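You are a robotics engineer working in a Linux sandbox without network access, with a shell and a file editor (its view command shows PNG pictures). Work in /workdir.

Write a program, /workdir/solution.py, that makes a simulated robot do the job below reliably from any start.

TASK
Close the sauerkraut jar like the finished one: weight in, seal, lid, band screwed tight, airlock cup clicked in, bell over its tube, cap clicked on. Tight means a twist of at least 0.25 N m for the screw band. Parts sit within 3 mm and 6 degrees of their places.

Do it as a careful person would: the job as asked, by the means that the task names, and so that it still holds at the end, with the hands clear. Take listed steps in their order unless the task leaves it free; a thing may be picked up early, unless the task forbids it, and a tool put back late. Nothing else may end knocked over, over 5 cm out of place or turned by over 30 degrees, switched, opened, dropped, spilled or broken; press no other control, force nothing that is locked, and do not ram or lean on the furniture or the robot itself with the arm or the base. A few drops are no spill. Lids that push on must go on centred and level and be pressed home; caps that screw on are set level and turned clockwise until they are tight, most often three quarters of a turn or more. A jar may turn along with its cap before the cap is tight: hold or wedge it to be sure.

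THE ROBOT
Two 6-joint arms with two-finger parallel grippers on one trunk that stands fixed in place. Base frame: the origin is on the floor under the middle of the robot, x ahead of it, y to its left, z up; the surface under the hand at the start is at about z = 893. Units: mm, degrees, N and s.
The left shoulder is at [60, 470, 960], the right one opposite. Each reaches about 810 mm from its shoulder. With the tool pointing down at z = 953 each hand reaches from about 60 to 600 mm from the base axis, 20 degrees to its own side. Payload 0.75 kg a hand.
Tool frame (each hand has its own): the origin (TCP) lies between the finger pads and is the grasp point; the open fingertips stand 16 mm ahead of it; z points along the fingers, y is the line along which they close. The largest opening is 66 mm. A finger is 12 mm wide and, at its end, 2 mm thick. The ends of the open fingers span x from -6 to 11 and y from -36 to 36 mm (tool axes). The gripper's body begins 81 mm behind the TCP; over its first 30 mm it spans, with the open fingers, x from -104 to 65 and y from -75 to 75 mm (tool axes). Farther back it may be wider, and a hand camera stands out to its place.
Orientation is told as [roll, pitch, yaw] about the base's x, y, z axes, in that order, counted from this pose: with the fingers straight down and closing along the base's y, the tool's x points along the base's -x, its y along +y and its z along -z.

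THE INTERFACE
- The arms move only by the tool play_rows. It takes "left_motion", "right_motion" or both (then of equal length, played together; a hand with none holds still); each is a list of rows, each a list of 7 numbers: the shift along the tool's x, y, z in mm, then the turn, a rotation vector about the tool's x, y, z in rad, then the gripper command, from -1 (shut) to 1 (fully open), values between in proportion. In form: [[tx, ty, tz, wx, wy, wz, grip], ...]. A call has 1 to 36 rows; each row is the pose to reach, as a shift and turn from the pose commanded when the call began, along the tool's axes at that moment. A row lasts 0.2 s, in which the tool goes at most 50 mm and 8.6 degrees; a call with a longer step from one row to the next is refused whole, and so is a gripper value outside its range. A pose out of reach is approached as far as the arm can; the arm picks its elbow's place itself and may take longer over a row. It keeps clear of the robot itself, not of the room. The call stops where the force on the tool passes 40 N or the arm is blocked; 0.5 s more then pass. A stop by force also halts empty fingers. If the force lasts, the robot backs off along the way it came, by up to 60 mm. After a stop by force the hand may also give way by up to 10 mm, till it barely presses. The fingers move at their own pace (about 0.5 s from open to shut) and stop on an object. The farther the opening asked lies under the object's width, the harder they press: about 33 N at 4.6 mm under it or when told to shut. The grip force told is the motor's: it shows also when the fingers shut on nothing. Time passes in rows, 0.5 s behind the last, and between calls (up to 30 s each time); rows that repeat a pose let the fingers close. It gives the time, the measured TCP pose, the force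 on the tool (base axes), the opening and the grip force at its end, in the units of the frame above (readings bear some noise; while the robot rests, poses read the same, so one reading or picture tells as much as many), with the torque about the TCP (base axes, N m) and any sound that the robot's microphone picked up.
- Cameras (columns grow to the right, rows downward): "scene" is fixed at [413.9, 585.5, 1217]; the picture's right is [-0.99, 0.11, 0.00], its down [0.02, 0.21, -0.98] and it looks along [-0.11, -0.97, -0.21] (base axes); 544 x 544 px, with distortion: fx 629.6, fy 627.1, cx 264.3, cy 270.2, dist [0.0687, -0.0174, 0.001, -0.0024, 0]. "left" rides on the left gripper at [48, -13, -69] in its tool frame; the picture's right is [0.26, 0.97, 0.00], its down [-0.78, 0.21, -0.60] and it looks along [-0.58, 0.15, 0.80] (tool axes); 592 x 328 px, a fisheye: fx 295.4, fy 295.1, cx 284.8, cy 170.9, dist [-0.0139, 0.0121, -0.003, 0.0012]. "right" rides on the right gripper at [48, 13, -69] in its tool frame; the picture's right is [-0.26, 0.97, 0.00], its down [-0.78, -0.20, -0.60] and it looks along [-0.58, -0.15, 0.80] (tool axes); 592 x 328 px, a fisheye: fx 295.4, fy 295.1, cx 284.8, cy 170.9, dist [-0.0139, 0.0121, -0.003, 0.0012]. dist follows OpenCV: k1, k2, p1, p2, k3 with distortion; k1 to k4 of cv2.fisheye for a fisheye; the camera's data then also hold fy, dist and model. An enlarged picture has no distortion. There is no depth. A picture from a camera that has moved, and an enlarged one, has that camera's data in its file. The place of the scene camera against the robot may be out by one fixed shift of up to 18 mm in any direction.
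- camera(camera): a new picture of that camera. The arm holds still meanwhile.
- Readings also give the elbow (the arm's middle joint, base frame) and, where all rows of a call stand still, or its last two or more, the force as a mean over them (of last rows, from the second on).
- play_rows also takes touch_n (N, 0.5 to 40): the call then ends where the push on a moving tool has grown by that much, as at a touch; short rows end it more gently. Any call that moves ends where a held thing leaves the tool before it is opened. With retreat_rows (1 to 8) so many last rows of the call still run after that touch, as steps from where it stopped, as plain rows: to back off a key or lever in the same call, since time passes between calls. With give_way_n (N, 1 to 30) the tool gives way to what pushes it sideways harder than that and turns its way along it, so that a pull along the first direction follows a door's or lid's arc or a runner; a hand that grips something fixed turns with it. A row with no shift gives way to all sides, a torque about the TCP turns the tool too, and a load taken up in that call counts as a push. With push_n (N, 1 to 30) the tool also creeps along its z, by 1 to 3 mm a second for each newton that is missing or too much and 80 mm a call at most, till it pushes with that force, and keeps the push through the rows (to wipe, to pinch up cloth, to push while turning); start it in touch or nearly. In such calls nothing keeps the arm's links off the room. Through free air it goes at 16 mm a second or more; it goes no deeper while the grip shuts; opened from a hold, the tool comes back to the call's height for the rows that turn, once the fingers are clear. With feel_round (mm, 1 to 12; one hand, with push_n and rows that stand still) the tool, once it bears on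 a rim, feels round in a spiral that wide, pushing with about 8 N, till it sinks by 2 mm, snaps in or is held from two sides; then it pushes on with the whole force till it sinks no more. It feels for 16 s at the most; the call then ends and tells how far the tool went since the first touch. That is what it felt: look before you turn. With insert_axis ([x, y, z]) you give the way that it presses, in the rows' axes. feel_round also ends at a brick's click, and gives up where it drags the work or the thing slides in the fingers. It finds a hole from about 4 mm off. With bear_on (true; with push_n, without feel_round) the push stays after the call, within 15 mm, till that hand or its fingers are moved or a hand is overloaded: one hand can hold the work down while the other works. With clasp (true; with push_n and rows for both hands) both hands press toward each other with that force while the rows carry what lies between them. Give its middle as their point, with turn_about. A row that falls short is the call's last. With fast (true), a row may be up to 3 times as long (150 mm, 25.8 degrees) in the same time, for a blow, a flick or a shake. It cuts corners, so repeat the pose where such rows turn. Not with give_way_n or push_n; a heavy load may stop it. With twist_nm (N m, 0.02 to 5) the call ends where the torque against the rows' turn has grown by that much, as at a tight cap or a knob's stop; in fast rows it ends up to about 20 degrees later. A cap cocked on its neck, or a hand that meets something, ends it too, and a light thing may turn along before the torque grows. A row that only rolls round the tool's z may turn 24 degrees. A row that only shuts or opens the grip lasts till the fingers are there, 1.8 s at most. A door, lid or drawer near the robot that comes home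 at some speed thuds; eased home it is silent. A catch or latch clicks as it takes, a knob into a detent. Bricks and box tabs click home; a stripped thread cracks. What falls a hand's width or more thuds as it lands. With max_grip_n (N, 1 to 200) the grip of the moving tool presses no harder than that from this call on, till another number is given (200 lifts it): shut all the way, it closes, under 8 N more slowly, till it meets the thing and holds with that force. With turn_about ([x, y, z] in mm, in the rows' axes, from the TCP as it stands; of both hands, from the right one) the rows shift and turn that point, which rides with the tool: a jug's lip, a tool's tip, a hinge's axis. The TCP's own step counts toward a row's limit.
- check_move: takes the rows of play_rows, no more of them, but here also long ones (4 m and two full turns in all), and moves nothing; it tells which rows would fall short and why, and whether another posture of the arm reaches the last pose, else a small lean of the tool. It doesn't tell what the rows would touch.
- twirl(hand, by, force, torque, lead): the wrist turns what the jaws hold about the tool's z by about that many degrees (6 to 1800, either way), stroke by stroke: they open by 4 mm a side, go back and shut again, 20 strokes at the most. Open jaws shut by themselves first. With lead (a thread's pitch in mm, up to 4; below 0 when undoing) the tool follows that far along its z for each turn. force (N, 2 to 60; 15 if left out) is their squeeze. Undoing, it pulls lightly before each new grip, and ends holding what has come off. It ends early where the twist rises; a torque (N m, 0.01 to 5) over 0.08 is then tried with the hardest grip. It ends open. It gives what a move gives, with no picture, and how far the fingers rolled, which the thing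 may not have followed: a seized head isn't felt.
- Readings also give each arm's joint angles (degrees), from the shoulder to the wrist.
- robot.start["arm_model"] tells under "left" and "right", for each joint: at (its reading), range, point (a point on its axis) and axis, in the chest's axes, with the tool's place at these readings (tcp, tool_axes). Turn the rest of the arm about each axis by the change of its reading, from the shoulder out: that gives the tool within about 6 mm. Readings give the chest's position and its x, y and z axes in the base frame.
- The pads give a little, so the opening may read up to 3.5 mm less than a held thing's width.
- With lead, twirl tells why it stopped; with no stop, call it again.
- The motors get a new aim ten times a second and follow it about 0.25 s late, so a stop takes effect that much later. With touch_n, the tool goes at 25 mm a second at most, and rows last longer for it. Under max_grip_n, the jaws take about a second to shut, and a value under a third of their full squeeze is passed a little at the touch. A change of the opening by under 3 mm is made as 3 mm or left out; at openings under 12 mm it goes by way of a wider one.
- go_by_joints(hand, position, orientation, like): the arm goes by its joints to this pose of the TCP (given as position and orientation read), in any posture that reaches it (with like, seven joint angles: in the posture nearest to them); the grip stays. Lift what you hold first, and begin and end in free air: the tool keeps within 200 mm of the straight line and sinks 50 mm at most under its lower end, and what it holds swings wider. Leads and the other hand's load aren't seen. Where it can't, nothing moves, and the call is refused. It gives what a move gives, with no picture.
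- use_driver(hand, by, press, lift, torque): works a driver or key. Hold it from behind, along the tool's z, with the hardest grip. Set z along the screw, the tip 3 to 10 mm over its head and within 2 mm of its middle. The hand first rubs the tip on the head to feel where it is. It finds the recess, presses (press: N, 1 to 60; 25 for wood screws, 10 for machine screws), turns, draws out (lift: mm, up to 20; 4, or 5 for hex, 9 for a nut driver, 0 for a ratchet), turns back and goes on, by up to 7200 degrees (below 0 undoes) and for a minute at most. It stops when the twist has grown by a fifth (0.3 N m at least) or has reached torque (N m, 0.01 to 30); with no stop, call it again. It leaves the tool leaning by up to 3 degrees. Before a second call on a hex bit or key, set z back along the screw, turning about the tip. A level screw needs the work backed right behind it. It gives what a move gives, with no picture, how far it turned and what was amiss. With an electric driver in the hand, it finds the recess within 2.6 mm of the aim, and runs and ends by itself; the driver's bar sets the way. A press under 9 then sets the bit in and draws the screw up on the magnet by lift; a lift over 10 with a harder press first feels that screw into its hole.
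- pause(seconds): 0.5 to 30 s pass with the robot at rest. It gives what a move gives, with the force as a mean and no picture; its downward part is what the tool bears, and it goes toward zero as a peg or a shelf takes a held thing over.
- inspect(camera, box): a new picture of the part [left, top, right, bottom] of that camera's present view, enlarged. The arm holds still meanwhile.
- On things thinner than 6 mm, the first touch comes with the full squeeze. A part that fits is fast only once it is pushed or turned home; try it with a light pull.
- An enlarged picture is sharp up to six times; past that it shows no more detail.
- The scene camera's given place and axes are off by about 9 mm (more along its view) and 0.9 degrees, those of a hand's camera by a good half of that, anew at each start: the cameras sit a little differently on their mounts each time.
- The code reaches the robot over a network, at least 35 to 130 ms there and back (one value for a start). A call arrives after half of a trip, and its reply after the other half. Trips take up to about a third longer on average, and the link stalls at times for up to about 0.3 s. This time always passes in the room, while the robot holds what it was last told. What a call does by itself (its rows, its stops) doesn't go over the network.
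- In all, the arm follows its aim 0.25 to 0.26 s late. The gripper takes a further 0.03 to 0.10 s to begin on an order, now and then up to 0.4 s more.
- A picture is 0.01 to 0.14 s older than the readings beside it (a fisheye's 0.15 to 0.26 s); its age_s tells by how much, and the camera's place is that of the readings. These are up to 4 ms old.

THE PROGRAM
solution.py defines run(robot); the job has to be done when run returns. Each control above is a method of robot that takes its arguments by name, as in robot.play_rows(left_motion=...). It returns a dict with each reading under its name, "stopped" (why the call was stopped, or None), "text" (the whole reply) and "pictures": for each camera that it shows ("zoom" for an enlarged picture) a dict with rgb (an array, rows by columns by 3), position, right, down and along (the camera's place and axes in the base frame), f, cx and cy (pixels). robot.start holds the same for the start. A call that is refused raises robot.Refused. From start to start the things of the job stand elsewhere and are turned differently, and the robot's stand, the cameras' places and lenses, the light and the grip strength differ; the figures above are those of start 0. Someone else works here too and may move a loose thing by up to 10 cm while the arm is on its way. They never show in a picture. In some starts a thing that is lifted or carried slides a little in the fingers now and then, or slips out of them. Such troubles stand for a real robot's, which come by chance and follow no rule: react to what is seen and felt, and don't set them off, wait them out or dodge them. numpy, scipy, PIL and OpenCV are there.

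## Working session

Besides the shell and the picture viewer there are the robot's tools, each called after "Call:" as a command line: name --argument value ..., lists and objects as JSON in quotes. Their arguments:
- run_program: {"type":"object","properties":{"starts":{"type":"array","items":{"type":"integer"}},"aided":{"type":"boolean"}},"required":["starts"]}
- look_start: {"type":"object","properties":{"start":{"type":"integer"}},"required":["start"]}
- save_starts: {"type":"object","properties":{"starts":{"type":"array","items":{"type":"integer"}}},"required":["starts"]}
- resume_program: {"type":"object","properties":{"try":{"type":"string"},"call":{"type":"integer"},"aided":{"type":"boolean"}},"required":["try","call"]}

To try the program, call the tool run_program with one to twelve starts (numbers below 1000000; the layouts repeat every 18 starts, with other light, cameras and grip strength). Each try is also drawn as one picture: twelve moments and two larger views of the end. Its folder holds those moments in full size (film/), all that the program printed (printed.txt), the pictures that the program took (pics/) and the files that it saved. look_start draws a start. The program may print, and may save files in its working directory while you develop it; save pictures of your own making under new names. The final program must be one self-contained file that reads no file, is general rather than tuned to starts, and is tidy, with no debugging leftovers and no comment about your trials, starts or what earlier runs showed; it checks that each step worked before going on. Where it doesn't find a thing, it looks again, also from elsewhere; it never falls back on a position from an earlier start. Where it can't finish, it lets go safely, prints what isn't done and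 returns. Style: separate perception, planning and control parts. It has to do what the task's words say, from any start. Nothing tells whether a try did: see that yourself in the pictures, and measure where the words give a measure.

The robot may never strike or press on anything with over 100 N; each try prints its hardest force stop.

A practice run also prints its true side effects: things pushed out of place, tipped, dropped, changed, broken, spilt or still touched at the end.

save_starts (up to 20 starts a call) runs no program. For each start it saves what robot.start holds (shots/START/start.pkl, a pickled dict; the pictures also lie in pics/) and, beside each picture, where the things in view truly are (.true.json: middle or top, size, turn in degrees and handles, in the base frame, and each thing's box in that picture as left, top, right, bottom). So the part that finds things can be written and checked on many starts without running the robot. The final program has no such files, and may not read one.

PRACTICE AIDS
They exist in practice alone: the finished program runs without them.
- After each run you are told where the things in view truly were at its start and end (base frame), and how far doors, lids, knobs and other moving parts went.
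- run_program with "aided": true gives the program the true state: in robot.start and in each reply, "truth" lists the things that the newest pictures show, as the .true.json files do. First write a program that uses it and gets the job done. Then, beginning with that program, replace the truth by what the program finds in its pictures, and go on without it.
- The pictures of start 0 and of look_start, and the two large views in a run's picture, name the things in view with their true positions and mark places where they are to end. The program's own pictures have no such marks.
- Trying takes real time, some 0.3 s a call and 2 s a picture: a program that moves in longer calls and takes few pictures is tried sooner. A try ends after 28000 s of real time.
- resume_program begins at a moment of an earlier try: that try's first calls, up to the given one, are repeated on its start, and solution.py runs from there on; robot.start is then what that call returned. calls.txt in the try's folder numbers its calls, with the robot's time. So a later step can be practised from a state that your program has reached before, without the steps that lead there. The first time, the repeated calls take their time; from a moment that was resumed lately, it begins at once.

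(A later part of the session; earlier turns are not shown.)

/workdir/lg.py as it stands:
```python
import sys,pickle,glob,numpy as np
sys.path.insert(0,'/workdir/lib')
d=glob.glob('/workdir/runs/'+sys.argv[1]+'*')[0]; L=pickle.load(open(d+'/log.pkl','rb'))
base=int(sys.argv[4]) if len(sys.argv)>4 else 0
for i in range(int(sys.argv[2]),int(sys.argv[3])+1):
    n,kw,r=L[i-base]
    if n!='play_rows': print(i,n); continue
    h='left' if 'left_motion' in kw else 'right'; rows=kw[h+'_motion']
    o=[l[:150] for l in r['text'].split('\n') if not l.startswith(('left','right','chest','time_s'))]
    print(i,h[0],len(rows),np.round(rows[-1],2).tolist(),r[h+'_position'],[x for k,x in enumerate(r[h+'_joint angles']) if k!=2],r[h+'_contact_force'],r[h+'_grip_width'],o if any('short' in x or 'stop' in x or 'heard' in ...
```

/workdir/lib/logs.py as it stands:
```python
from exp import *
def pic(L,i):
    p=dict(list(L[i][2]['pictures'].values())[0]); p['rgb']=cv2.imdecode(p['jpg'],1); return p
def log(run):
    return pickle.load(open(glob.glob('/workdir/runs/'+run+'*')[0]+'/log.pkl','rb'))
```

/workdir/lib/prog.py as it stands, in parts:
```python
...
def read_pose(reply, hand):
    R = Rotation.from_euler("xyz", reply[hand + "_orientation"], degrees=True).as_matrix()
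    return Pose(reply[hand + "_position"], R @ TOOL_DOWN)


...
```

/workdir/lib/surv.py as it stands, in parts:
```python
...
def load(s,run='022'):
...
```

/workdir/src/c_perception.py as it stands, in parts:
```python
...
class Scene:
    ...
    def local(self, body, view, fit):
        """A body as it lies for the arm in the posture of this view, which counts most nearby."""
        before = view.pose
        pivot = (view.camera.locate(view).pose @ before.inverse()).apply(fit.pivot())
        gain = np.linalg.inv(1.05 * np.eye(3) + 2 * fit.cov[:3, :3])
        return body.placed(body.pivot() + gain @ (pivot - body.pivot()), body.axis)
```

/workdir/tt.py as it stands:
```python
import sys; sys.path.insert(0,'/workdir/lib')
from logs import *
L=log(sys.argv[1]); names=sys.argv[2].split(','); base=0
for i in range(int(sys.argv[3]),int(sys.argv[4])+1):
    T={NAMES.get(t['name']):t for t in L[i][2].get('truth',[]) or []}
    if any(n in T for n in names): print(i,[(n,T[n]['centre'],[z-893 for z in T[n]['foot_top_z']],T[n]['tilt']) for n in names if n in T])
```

View /workdir/v/a.jpg

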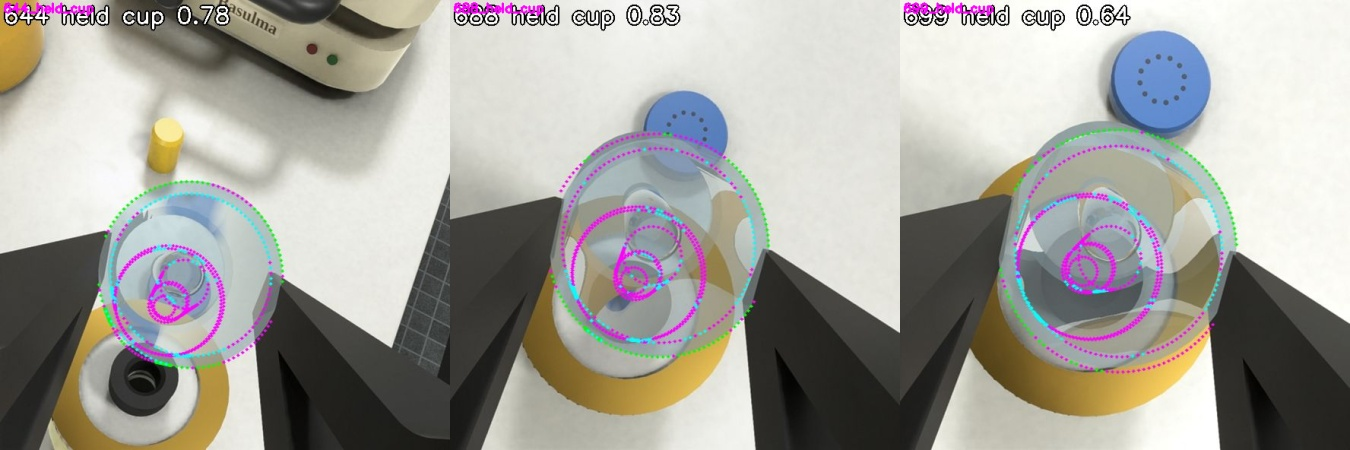

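```bash
cd /workdir; cat > slides.py <<'E'
"""in-hand motion of parts from the truth"""
import sys; sys.path.insert(0,'/workdir/lib')
from logs import *
for run in sys.argv[1:]:
  for d in sorted(glob.glob('/workdir/runs/'+run+'*')):
    try: L=pickle.load(open(d+'/log.pkl','rb'))
    except OSError: continue
    print('==',d.split('/')[-1]); last={}; held={}
    for i,(n,kw,r) in enumerate(L):
        if n!='play_rows': continue
        for h in ('left','right'):
            if h+'_motion' not in kw: continue
            if kw[h+'_motion'][-1][6]>-1 or r[h+'_grip_width']<3: last.pop(h,None); continue
            P=read_pose(r,h)
            c=[(np.linalg.norm(P.local(t['centre'])-(3,0,12)),NAMES[t['name']],P.local(t['centre']),t) for t in r.get('truth',[]) if NAMES.get(t['name']) in SEATS]
            if not c: continue
            dist,name,loc,t=min(c,key=lambda e:e[0])
            if dist>45: continue
            if h in last and last[h][0]==name:
                held[name]=held.get(name,0)+r['time_s']-last[h][2]
                if np.linalg.norm(loc-last[h][1])>2.6: print(i,'t',r['time_s'],'dt',round(r['time_s']-last[h][2],1),name,np.round(loc-last[h][1],1),'down in tool',np.round(-P.R[2],2),'z',t['foot_top_z'][0]-893,'tilt',t['tilt'])
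            last[h]=(name,loc,r['time_s'])
    print({k:round(v) for k,v in held.items()})
E
python3 slides.py 031_start3 031_start5 031_start9 031_start10 031_start0 | cut -c1-140
```

```text
== 031_start3
174 t 262.1 dt 4.1 seal [ 3.8 -1.3 -0.5] down in tool [ 0.48 -0.03  0.88] z 130.0 tilt 14
467 t 764.9 dt 9.3 cup [-0.8  1.8 -2. ] down in tool [-0.51 -0.27  0.82] z 208.0 tilt 26
470 t 775.2 dt 9.3 cup [ 0.7 -1.6  3. ] down in tool [-0.5   0.31  0.81] z 204.0 tilt 24
473 t 784.2 dt 8.0 cup [ 0.2  1.4 -2.8] down in tool [-0.52 -0.28  0.81] z 209.0 tilt 24
508 t 853.2 dt 9.3 cup [-0.5  1.7 -2.3] down in tool [-0.52 -0.28  0.81] z 206.0 tilt 19
515 t 874.0 dt 12.7 cup [2.2 0.2 3.3] down in tool [0.03 0.73 0.68] z 202.0 tilt 56
526 t 895.1 dt 2.8 cup [-3.3 -0.1  4. ] down in tool [-0.62 -0.2   0.76] z 195.0 tilt 13
552 t 946.2 dt 33.8 cup [ 2.5 -1.4  4.1] down in tool [-0.49  0.3   0.82] z 190.0 tilt 16
554 t 955.6 dt 9.4 cup [-0.6  2.5 -1.9] down in tool [-0.52 -0.28  0.81] z 199.0 tilt 18
598 t 1050.1 dt 33.8 cup [ 2.3 -0.3  3.9] down in tool [-0.48  0.31  0.82] z 190.0 tilt 17
603 t 1069.7 dt 9.3 cup [ 2.1 -1.6  2.9] down in tool [-0.49  0.32  0.81] z 195.0 tilt 19
606 t 1078.7 dt 8.0 cup [-0.5  2.2 -2.2] down in tool [-0.51 -0.27  0.81] z 196.0 tilt 20
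609 t 1082.2 dt 2.5 cup [-1.6 -0.1  4.3] down in tool [-0.46 -0.24  0.85] z 195.0 tilt 16
623 t 1104.6 dt 4.1 cup [ 1.4  2.1 -0.8] down in tool [0.02 0.02 1.  ] z 190.0 tilt 28
648 t 1153.1 dt 5.1 cup [-2.2 -0.3  3.8] down in tool [-0.5   0.32  0.81] z 190.0 tilt 18
663 t 1180.1 dt 2.5 cup [ 0.7 -1.7  2. ] down in tool [-0.01  0.01  1.  ] z 179.0 tilt 20
683 t 1220.5 dt 33.7 cup [ 2.4 -1.3  3.2] down in tool [-0.49  0.31  0.82] z 177.0 tilt 21
{'weight': 77, 'seal': 33, 'lid': 24, 'band': 26, 'cup': 587}
== 031_start5
156 t 241.5 dt 4.3 seal [-3.5  3.5 -0.9] down in tool [0.5  0.05 0.87] z 145.0 tilt 0
211 t 315.1 dt 3.8 lid [0.1 2.5 1.1] down in tool [0.49 0.08 0.87] z 150.0 tilt 0
242 t 356.9 dt 4.6 band [-4.2  4.3 -3.7] down in tool [0.59 0.07 0.81] z 170.0 tilt 0
272 t 411.5 dt 3.0 weight [11.6  1.4  0.3] down in tool [ 1.    0.05 -0.01] z 90.0 tilt 2
296 t 453.3 dt 5.9 band [-2.6  5.   0.1] down in tool [0.01 0.06 1.  ] z 119.0 tilt 0
297 t 459.3 dt 6.0 band [ 4.1 -4.4 -0.9] down in tool [ 0.02 -0.06  1.  ] z 117.0 tilt 0
301 t 471.2 dt 6.0 band [-2.1  4.9  0.4] down in tool [0.01 0.06 1.  ] z 115.0 tilt 0
302 t 477.2 dt 6.0 band [ 4.  -3.6 -0.7] down in tool [ 0.02 -0.06  1.  ] z 114.0 tilt 0
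327 t 533.5 dt 6.5 cup [ -4.    6.9 -12.4] down in tool [ 0.35 -0.47  0.81] z 18.0 tilt 89
355 t 587.3 dt 7.8 cup [ 5.6 -4.5 -4.1] down in tool [-0.9  -0.07  0.43] z 165.0 tilt 4
410 t 680.5 dt 5.9 bell [-6.8  0.9  1.2] down in tool [0.72 0.03 0.69] z 213.0 tilt 1
440 t 725.9 dt 4.9 cap [-6.6 -1.5  2. ] down in tool [0.72 0.03 0.69] z 214.0 tilt 0
{'weight': 43, 'seal': 27, 'lid': 20, 'band': 41, 'cup': 41, 'bell': 25, 'cap': 25}
== 031_start9
399 t 673.8 dt 8.6 cup [-3.4 -2.8 -2.6] down in tool [-0.56  0.83  0.04] z 225.0 tilt 54
400 t 677.0 dt 3.2 cup [ 4.1 -1.6  1.4] down in tool [-1.    0.04  0.02] z 169.0 tilt 0
403 t 684.9 dt 7.9 cup [-5.3  4.7 -1.1] down in tool [-0.49  0.33  0.81] z 211.0 tilt 59
405 t 692.9 dt 8.0 cup [ 3.  -1.7  3. ] down in tool [-0.37 -0.2   0.91] z 218.0 tilt 69
408 t 696.7 dt 2.8 cup [ 1.1 -2.6  2.3] down in tool [-0.77 -0.42  0.48] z 215.0 tilt 41
410 t 703.7 dt 7.0 cup [-2.1  5.6 -3.8] down in tool [ 0.03 -0.01  1.  ] z 233.0 tilt 91
414 t 723.0 dt 19.3 cup [-0.3 -3.8  0.5] down in tool [-0.48 -0.24  0.85] z 211.0 tilt 63
424 t 738.5 dt 2.5 cup [ 1.7  2.2 -1.4] down in tool [ 0.01 -0.01  1.  ] z 228.0 tilt 89
428 t 745.2 dt 4.1 cup [-1.8 -2.6  1. ] down in tool [ 0.03 -0.01  1.  ] z 236.0 tilt 91
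444 t 778.6 dt 33.4 cup [-3.2 -1.1 -2.1] down in tool [-0.48  0.32  0.82] z 205.0 tilt 60
446 t 784.4 dt 5.8 cup [2.9 1.6 1.6] down in tool [ 0.03 -0.    1.  ] z 234.0 tilt 91
450 t 804.1 dt 19.7 cup [ 2.7 -6.7 -0.5] down in tool [-1.    0.04  0.  ] z 169.0 tilt 1
453 t 812.1 dt 8.0 cup [-5.3  4.9 -1.3] down in tool [-0.49  0.33  0.8 ] z 212.0 tilt 59
455 t 820.0 dt 7.9 cup [ 3.6 -2.2  2.5] down in tool [-0.38 -0.2   0.9 ] z 219.0 tilt 69
458 t 826.8 dt 5.8 cup [-1.   3.4 -0. ] down in tool [ 0.04 -0.01  1.  ] z 236.0 tilt 91
462 t 843.8 dt 17.0 cup [-1.7  0.2 -2.7] down in tool [0.04 0.73 0.68] z 227.0 tilt 90
464 t 852.6 dt 8.8 cup [ 1.5 -5.2  1.7] down in tool [-0.48 -0.25  0.84] z 217.0 tilt 63
472 t 865.8 dt 5.8 cup [ 1.7  2.3 -1.6] down in tool [ 0.1  -0.02  0.99] z 231.0 tilt 95
478 t 875.2 dt 4.2 cup [-2.3 -3.2 -0.1] down in tool [ 0.03 -0.01  1.  ] z 236.0 tilt 90
494 t 908.6 dt 33.4 cup [-1.8 -0.5 -2.1] down in tool [-0.49  0.31  0.81] z 206.0 tilt 59
496 t 914.4 dt 5.8 cup [1.7 0.6 3. ] down in tool [ 0.03 -0.01  1.  ] z 236.0 tilt 90
500 t 934.5 dt 20.1 cup [ 2.2 -5.9 -1.8] down in tool [-1.    0.04  0.01] z 168.0 tilt 1
503 t 942.4 dt 7.9 cup [-4.4  5.3 -0.2] down in tool [-0.49  0.33  0.8 ] z 213.0 tilt 59
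505 t 950.4 dt 8.0 cup [ 3.2 -2.5  2.5] down in tool [-0.38 -0.2   0.9 ] z 219.0 tilt 69
508 t 957.1 dt 5.7 cup [-0.9  3.6 -0.4] down in tool [ 0.03 -0.02  1.  ] z 235.0 tilt 91
512 t 974.2 dt 17.1 cup [-2.5  1.2 -2.6] down in tool [0.03 0.74 0.68] z 227.0 tilt 89
514 t 982.9 dt 8.7 cup [ 1.7 -5.1  2.6] down in tool [-0.48 -0.25  0.84] z 216.0 tilt 63
522 t 995.9 dt 5.8 cup [ 0.9  2.4 -1.4] down in tool [ 0.1  -0.01  1.  ] z 231.0 tilt 94
524 t 998.4 dt 2.5 cup [ 2.   2.3 -0.9] down in tool [ 0.02 -0.01  1.  ] z 229.0 tilt 89
528 t 1005.1 dt 4.2 cup [-2.6 -2.6  1.1] down in tool [ 0.03 -0.    1.  ] z 234.0 tilt 90
544 t 1038.5 dt 33.4 cup [-2.5 -0.3 -2.5] down in tool [-0.48  0.31  0.82] z 205.0 tilt 59
546 t 1044.3 dt 5.8 cup [2.4 0.1 2.5] down in tool [ 0.03 -0.01  1.  ] z 235.0 tilt 90
550 t 1064.1 dt 19.8 cup [ 2.9 -5.2 -1.1] down in tool [-1.    0.04 -0.  ] z 171.0 tilt 1
553 t 1072.4 dt 8.3 cup [-6.   4.5 -0.3] down in tool [-0.49  0.34  0.8 ] z 212.0 tilt 59
555 t 1080.3 dt 7.9 cup [ 4.  -2.7  2. ] down in tool [-0.37 -0.2   0.91] z 218.0 tilt 69
558 t 1087.0 dt 5.7 cup [-1.1  3.   0. ] down in tool [ 0.03 -0.01  1.  ] z 236.0 tilt 90
562 t 1104.0 dt 17.0 cup [-1.7  2.  -3. ] down in tool [0.03 0.73 0.68] z 228.0 tilt 89
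564 t 1112.7 dt 8.7 cup [ 2.  -5.4  2.2] down in tool [-0.49 -0.25  0.84] z 217.0 tilt 62
572 t 1125.7 dt 5.8 cup [ 1.3  2.3 -1.3] down in tool [ 0.1  -0.02  0.99] z 231.0 tilt 94
578 t 1134.9 dt 4.1 cup [-1.7 -3.   1.1] down in tool [ 0.03 -0.01  1.  ] z 236.0 tilt 90
594 t 1168.4 dt 33.5 cup [-2.8 -0.8 -2.9] down in tool [-0.48  0.31  0.82] z 205.0 tilt 60
596 t 1174.2 dt 5.8 cup [2.4 0.5 2.6] down in tool [0.03 0.   1.  ] z 235.0 tilt 90
600 t 1193.8 dt 19.6 cup [ 2.4 -5.9 -1.1] down in tool [-1.    0.04  0.01] z 168.0 tilt 1
603 t 1201.7 dt 7.9 cup [-5.5  4.8 -1.6] down in tool [-0.49  0.33  0.81] z 212.0 tilt 59
605 t 1209.7 dt 8.0 cup [ 4.5 -2.3  2.8] down in tool [-0.37 -0.2   0.91] z 217.0 tilt 69
608 t 1216.4 dt 5.7 cup [-0.5  3.4 -0.3] down in tool [ 0.03 -0.01  1.  ] z 236.0 tilt 90
612 t 1233.4 dt 17.0 cup [-2.2  1.  -2.4] down in tool [0.04 0.73 0.68] z 228.0 tilt 90
614 t 1242.1 dt 8.7 cup [ 2.3 -5.9  1.1] down in tool [-0.48 -0.25  0.84] z 218.0 tilt 62
624 t 1257.8 dt 2.6 cup [ 1.5  2.7 -1. ] down in tool [ 0.02 -0.02  1.  ] z 229.0 tilt 89
628 t 1264.5 dt 4.2 cup [-1.7 -3.   1.2] down in tool [ 0.03 -0.01  1.  ] z 235.0 tilt 90
644 t 1298.0 dt 33.5 cup [-2.7 -1.5 -2. ] down in tool [-0.48  0.32  0.82] z 207.0 tilt 59
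646 t 1303.7 dt 5.7 cup [2.7 1.7 1.6] down in tool [ 0.03 -0.01  1.  ] z 236.0 tilt 90
650 t 1323.8 dt 20.1 cup [ 3.  -5.8 -0.9] down in tool [-1.    0.04 -0.  ] z 170.0 tilt 2
653 t 1331.7 dt 7.9 cup [-5.8  4.8 -0.4] down in tool [-0.49  0.33  0.81] z 212.0 tilt 59
655 t 1339.7 dt 8.0 cup [ 3.7 -2.2  2.9] down in tool [-0.38 -0.2   0.9 ] z 219.0 tilt 69
658 t 1343.7 dt 3.0 cup [ 1.  -3.1  1.9] down in tool [-0.77 -0.42  0.48] z 212.0 tilt 41
660 t 1350.8 dt 7.1 cup [-1.8  6.3 -2.9] down in tool [ 0.04 -0.01  1.  ] z 234.0 tilt 90
664 t 1369.9 dt 19.1 cup [-0.6 -4.6 -0.4] down in tool [-0.48 -0.24  0.85] z 212.0 tilt 63
672 t 1382.9 dt 5.7 cup [ 0.9  2.  -1.4] down in tool [ 0.1  -0.02  1.  ] z 232.0 tilt 94
674 t 1385.5 dt 2.6 cup [ 2.8  1.4 -0.8] down in tool [ 0.02 -0.01  1.  ] z 230.0 tilt 89
678 t 1392.2 dt 4.2 cup [-1.5 -2.5  1. ] down in tool [ 0.03 -0.    1.  ] z 236.0 tilt 90
694 t 1425.8 dt 33.6 cup [-3.3 -0.4 -1.9] down in tool [-0.49  0.31  0.82] z 207.0 tilt 59
696 t 1431.5 dt 5.7 cup [3.  0.5 2. ] down in tool [ 0.03 -0.01  1.  ] z 235.0 tilt 90
700 t 1451.1 dt 19.6 cup [ 2.4 -6.1 -1. ] down in tool [-1.    0.04  0.  ] z 170.0 tilt 1
703 t 1462.8 dt 11.7 cup [-0.7  5.4 -0.1] down in tool [ 0.38 -0.35  0.86] z 135.0 tilt 113
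{'weight': 40, 'seal': 21, 'lid': 19, 'band': 23, 'cup': 812}
== 031_start10
143 t 196.7 dt 5.0 seal [ 7.2 -4.7 -1.2] down in tool [ 0.47 -0.1   0.88] z 139.0 tilt 1
239 t 335.3 dt 4.3 band [ 0.3 -3.  -1.2] down in tool [ 0.51 -0.02  0.86] z 159.0 tilt 1
{'weight': 23, 'seal': 20, 'lid': 25, 'band': 21}
== 031_start0
352 t 540.8 dt 7.6 cup [-0.3  3.3  1.2] down in tool [-1.    0.   -0.02] z 177.0 tilt 2
412 t 636.9 dt 6.0 bell [ 1.   1.3 -2.1] down in tool [ 0.76 -0.01  0.65] z 220.0 tilt 1
{'weight': 44, 'seal': 32, 'lid': 22, 'band': 22, 'cup': 38, 'bell': 20, 'cap': 48}
```

```bash
cd /workdir; grep -h " seat " runs/031*/out.txt runs/02[3-9]*/out.txt runs/030*/out.txt | sed 's/^\[[0-9]*\] seat //; s/  */ /g' | sort | awk '{k=$1; $1=""; a[k]=a[k] " |" $0} END{for(k in a) print k, a[k]}' | cut -c1-900
```

```text
bell  | [ 0.69 0.05 -0.92] 0.27 0.99 0.94 138 | [-0.73 -1.98 -0.22] 0.26 0.31 0.27 129 | [-0.85 -0.28 -0.16] 0.13 1.0 1.0 141 | [-1.08 -0.49 0.19] 0.21 1.0 0.98 136
cap  | [-0.08 -0.03 2.4 ] 0.41 0.98 0.73 164 | [-0.3 -0.68 0.62] 0.78 0.86 0.88 167 | [-0.58 0.75 -0.4 ] 1.28 0.9 0.9 94 | [-0.86 -2.19 1.83] 0.35 0.97 0.72 168 | [-1.51 -2.01 -0.19] 0.28 0.96 0.7 159 | [-2.9 -1.92 0.73] 0.64 0.92 0.91 166
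weight  | [ 0.1 -0.29 -0.79] 0.28 0.88 0.83 173 | [ 2.05 -1.68 -1.78] 0.14 0.77 0.77 164 | [-0.35 -2.13 -1.11] 0.15 0.84 0.83 158 | [-0.35 2.06 -2.06] 0.16 0.88 0.86 163 | [-0.42 0.46 -1.55] 0.13 0.82 0.84 166 | [-0.57 0.8 -1.41] 0.13 0.74 0.82 177 | [-0.72 -1.33 -1.76] 0.14 0.72 0.7 174
lid  | [ 0.29 -0.24 0.24] 0.15 0.98 0.97 174 | [-0.13 -0.88 0.35] 1.53 0.9 0.93 173 | [-0.37 -0.6 0.57] 0.25 0.78 0.79 177 | [-0.46 -0.28 -1.61] 0.18 0.87 0.91 163 | [-1.03 -0.26 0.25] 0.2 0.93 0.91 172 | [-1.64 -0.48 0.05] 1.57 0.91 0.92 173 | [0.53 0.24 1.76] 2.58 0.99 0.93 147 | [0.65 0.2 0.8 ] 0.27 0.93 0.93 172 | [0.68 0.03 0.8 ] 0.2 0.91 0.93 139
cup  | [ -7.09 5.98 -12.16] 1.6 0.32 0.24 163 | [ 0.12 0.34 -0.26] 0.13 0.94 0.72 211 | [ 0.48 -0.47 0.39] 0.03 0.87 0.65 137 | [ 0.56 -0.76 0.9 ] 0.2 0.95 0.74 187 | [-0.13 0.31 -0.28] 0.16 0.92 0.7 190 | [-0.32 0.2 0.97] 0.35 0.86 0.65 147 | [-0.32 0.38 -0.31] 0.08 0.94 0.67 204 | [-0.33 0.42 13.38] 1.37 0.35 0.27 248 | [-0.52 0.15 0.48] 0.06 0.92 0.68 221 | [-0.63 -0.56 1.46] 0.32 0.89 0.66 153 | [-7.62 5.82 -4.24] 1.52 0.28 0.22 178 | [-8.05 6.3 -4.41] 1.2 0.33 0.22 177 | [-8.59 6.06 -2.45] 1.27 0.29 0.2 181 | [-8.91 6.14 -1.07] 1.01 0.3 0.22 179 | [-9.3 6.98 -3.09] 1.3 0.29 0.22 175 | [-9.6 6.48 -1.16] 0.73 0.27 0.22 183
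seal  | [ 0.08 -0.64 3.68] 0.61 0.96 0.94 249 | [ 0.08 0.63 -0.29] 0.29 1.0 0.95 249 | [ 0.14 0.29 -0.63] 0.1 0.97 0.95 242 | [ 1.04 1.32 -0.78] 0.16 1.0 0.97 250 | [-0.08 0.4 0.05] 0.08 0.98 0.95 245 | [-0.1 -0.75 4.62] 0.93 1.0 0.97 230 | [-0.19 0.02 6.31] 0.71 0.84 0.88 228 | [-0.19 0.91 0.32] 0.27 0.98 0.96 223 | [-0.41 -1.14 -4.91] 0.39 1.0 0.96 89 | [-0.44 0.19 4.5 ] 1.62 1.0 0.98 242 | [-0.52 -0.89 5.3 ] 0.15 0.84 0.89 213 | [-0.56 -0.83 2.87] 0.96 0.99 0.98 228 | [-0.57 -0.02 5.76] 0.19 0.95 0.95 262 | [-0.69 -0.06 2.64] 5.08 1.0 0.99 244 | [-1.22 -0.31 -2.24] 0.58 1.0 0.96 240 | [-2.13 -1.32 1.1 ] 2.73 1.0 0.98 236
band  | [ 0.29 -0.75 6.33] 0.04 0.84 0.87 250 | [ 0.32 -1.02 4.96] 0.04 0.86 0.9 246 | [ 0.44 -0.05 5.73] 0.03 0.8 0.83 218 | [ 1.84 0.17 -1.17] 0.06 0.82 0.86 225 | [ 5.48 5.35 -7.69] 1.17 0.27 0.29 147 | [-0.6 0.33 5.95] 0.27 0.84 0.87 224 | [0.77 0.25 6.15] 0.21 0.91 0.93 238
```

```bash
cd /workdir; sed -n '/^\[13[0-9]\]/,/^\[156\]/p' runs/031_start8/out.txt | cut -c1-130 | head -12;  python3 tt.py 031_start8 seal,jar 145 155 | cut -c1-130 | sed -n '1p;4,8p;10p'; grep -h lowered runs/031*/out.txt | grep -v "cap" | sed 's/^\[[0-9]*\] lowered //; s/  */ /g' | sort | tr '\n' '|'
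```

```text
[134] grip 0.61 8.1 20.7
[136] load seal [-0.64  0.74 -1.73] turned 2.98 sup 0.73 0.83 129 [0.13 0.19 0.13] [0.23 0.21] w 8.1
[138] aim jar [ 0.25  0.49 -0.33] tilt 0.17 sup 0.78 0.6 129 [0.12 0.07 0.1 ]
[140] load seal [ 0.07  0.03 -0.11] turned 0.16 sup 0.68 0.79 125 [0.14 0.27 0.17] [0.26 0.25] w 8.1
[142] aim jar [-0.27  0.4  -0.24] tilt 0.13 sup 0.88 0.57 117 [0.08 0.09 0.09]
[143] load seal [ 0.02 -0.03 -0.01] turned 0.04 sup 0.64 0.77 125 [0.14 0.24 0.15] [0.25 0.24] w 8.1
[153] load seal [ 0.16  0.05 -0.16] turned 0.14 sup 0.73 0.83 126 [0.16 0.26 0.16] [0.26 0.27] w 8.1
[153] lowered seal 124.0 [0.29 0.37 5.97]
[154] PRINT seal on: the seal caught on the rim
[156] aim jar [-0.07 -0.09  0.01] tilt 0.09 sup 0.88 0.62 134 [0.1  0.09 0.11]
145 [('seal', [462.0, 99.0, 1027.0], [129.0, 139.0], 1), ('jar', [462.0, 97.0, 955.0], [0.0, 125.0], 0)]
148 [('seal', [462.0, 98.0, 1028.0], [129.0, 140.0], 1), ('jar', [462.0, 97.0, 955.0], [0.0, 125.0], 0)]
149 [('seal', [461.0, 98.0, 1027.0], [129.0, 139.0], 1), ('jar', [462.0, 97.0, 955.0], [0.0, 125.0], 0)]
150 [('seal', [461.0, 100.0, 1026.0], [128.0, 138.0], 0), ('jar', [462.0, 97.0, 955.0], [0.0, 125.0], 0)]
151 [('seal', [461.0, 99.0, 1026.0], [128.0, 138.0], 0), ('jar', [462.0, 97.0, 955.0], [0.0, 125.0], 0)]
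152 [('seal', [463.0, 98.0, 1027.0], [129.0, 140.0], 1), ('jar', [462.0, 97.0, 955.0], [0.0, 125.0], 0)]
154 [('seal', [461.0, 98.0, 1047.0], [149.0, 159.0], 1), ('jar', [462.0, 97.0, 955.0], [0.0, 125.0], 0)]
band 119.57 [ 0.28 -0.57 0.54]|band 119.74 [-0.32 -0.75 0.77]|band 119.75 [0.55 0.51 0.07]|band 119.8 [ 0.65 -0.57 -0.49]|band 119.8 [-0.66 -0.74 0.07]|band 120.0 [-0.08 -0.25 1.34]|bell 174.8 [-0.05 0.2 0.08]|bell 175.3 [-0.55 0.26 0.13]|bell 175.3 [0.2 0.5 0.02]|cup 130.8 [ 1.77 -2.01 1.51]|cup 130.8 [-0.7 -0.78 -0.29]|cup 131.0 [-0.42 0.62 -0.98]|cup 131.25 [-0.61 0.5 -1.06]|lid 123.05 [-0.15 -0.51 1.64]|lid 123.1 [ 0.14 -0.11 1.94]|lid 123.32 [-0.25 -0.81 0.04]|lid 123.5 [-0.6 -0.49 0.15]|lid 123.5 [-1.04 -0.41 -1.06]|lid 123.5 [0.09 0.26 1.83]|seal 124.0 [-0.14 -0.73 0.09]|seal 124.0 [-0.21 -0.21 -0.21]|seal 124.0 [-0.25 -0.99 0.88]|seal 124.0 [-0.36 -0.07 -0.79]|seal 124.0 [-0.52 -0.79 0.45]|seal 124.0 [-0.87 -0.87 0. ]|seal 124.0 [0.29 0.37 5.97]|weight 101.0 [ 0.54 -0.89 -2.48]|weight 101.0 [-0.48 -0.62 -0.35]|weight 101.5 [-0.45 0.2 0.08]|weight 104.0 [-0.36 -0.05 -0.21]|weight 104.5 [-0.83 -0.29 0.05]|weight 95.0 [-0.47 -0.47 0.78]|
```

```bash
cd /workdir; python3 lg.py 031_start8 143 154 | cut -c1-190;  python3 lg.py 031_start8 160 172 | cut -c1-190; grep -n "grasp seal" runs/031_start8/out.txt
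```

```text
143 inspect
144 l 4 [1.29, 1.56, 1.36, -0.01, 0.01, 0.0, -1.0] [474.0, 118.1, 1045.6] [39.9, 11.7, 86.5, 1.9, 42.3, -7.5] [-3.2, 1.5, -1.8] 8.1 
145 l 4 [0.59, -0.24, -0.28, -0.0, -0.02, -0.0, -1.0] [474.9, 117.2, 1040.8] [40.0, 11.6, 87.8, 1.6, 40.0, -6.6] [4.3, -2.5, -0.7] 8.1 
146 l 4 [-0.44, 0.03, -0.61, -0.0, -0.0, -0.0, -1.0] [474.8, 117.2, 1041.0] [40.0, 11.6, 87.8, 1.6, 40.0, -6.6] [3.5, -1.8, -1.6] 8.1 
147 l 4 [-0.08, -0.06, -0.2, 0.0, -0.0, 0.0, -1.0] [474.8, 117.2, 1041.2] [40.0, 11.6, 87.8, 1.5, 40.0, -6.6] [2.2, -1.6, -1.6] 8.1 
148 l 4 [0.43, 0.0, 0.81, -0.0, -0.0, 0.0, -1.0] [475.2, 116.9, 1041.5] [40.0, 11.6, 87.8, 1.5, 39.8, -7.1] [6.1, -5.0, 1.6] 8.1 
149 l 6 [2.66, 0.08, 4.86, 0.01, 0.01, 0.0, -1.0] [473.6, 116.1, 1041.4] [39.8, 11.6, 87.8, 3.1, 40.0, -8.7] [-2.6, 2.1, -2.1] 8.1 
150 l 4 [0.85, 0.3, -0.03, -0.01, 0.0, -0.0, -1.0] [474.2, 118.0, 1040.7] [39.8, 11.6, 87.8, 2.4, 40.4, -7.8] [-3.2, 3.9, -1.8] 8.1 
151 l 4 [0.18, -0.01, 0.99, 0.0, 0.0, -0.0, -1.0] [473.8, 117.4, 1040.3] [39.8, 11.6, 87.8, 2.6, 40.4, -7.8] [-3.8, 3.9, -1.8] 8.1 
152 l 4 [0.18, 0.11, 0.78, -0.0, 0.0, 0.0, -1.0] [475.6, 116.9, 1041.4] [39.8, 11.6, 87.8, 2.3, 39.8, -7.7] [-2.0, 1.8, -0.8] 8.1 
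153 inspect
154 l 7 [-19.5, 1.75, -23.48, 0.01, -0.0, -0.0, -1.0] [474.1, 116.2, 1060.9] [39.8, 11.6, 83.5, 2.7, 45.5, -7.8] [-1.6, -0.3, -4.4] 8.1 
160 inspect
161 inspect
162 l 4 [1.93, 0.8, 1.1, -0.01, -0.0, -0.0, -1.0] [480.0, 111.9, 1042.8] [35.3, 14.4, 83.4, 20.1, 45.6, -35.0] [-2.5, 1.7, 0.7] 8.1 
163 l 4 [0.86, -0.35, 0.24, 0.0, 0.0, -0.0, -1.0] [479.5, 111.8, 1041.0] [35.4, 14.4, 83.7, 20.1, 45.4, -34.9] [1.5, -0.2, 1.1] 8.1 
164 l 4 [-0.63, 0.07, -0.06, -0.0, -0.0, 0.0, -1.0] [478.8, 112.2, 1040.5] [35.4, 14.4, 83.7, 20.1, 45.6, -35.2] [-3.7, 2.5, -2.0] 8.1 
165 l 4 [-0.57, 0.39, -0.08, 0.0, -0.0, 0.0, -1.0] [479.2, 112.4, 1040.5] [35.4, 14.4, 83.7, 19.9, 45.6, -35.2] [-1.4, 1.5, 0.3] 8.1 
166 l 5 [4.71, 0.23, 5.33, 0.01, 0.0, -0.0, -1.0] [478.6, 111.3, 1035.5] [35.4, 14.6, 84.5, 21.1, 44.7, -36.2] [-3.9, 1.5, -2.3] 8.1 
167 inspect
168 l 2 [0.0, 0.0, 0.0, 0.0, 0.0, 0.0, -0.51] [478.4, 111.3, 1035.3] [35.3, 14.6, 84.5, 21.1, 44.7, -36.2] [-2.3, 1.8, -0.5] 16.0 
169 l 9 [7.16, -1.39, -47.78, -0.0, -0.0, 0.0, -0.51] [461.0, 140.1, 1059.7] [33.5, 8.3, 88.5, 21.2, 47.9, -37.3] [8.6, -6.2, 1.2] 16.0 
170 l 2 [0.0, 0.0, 0.0, 0.0, 0.0, 0.0, 1.0] [461.1, 140.4, 1059.6] [33.5, 8.3, 88.5, 21.1, 48.0, -37.4] [-4.9, 3.4, -3.7] 66.0 
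171 inspect
172 l 13 [-33.24, -16.92, 24.75, -0.12, 0.45, -0.31, 1.0] [465.3, 96.1, 1064.6] [42.8, 32.4, 42.8, -0.2, 90.2, 0.8] [8.9, -8.7, 4.7] 66.0 
75:[121] grasp seal 14.15 left 42.0
```

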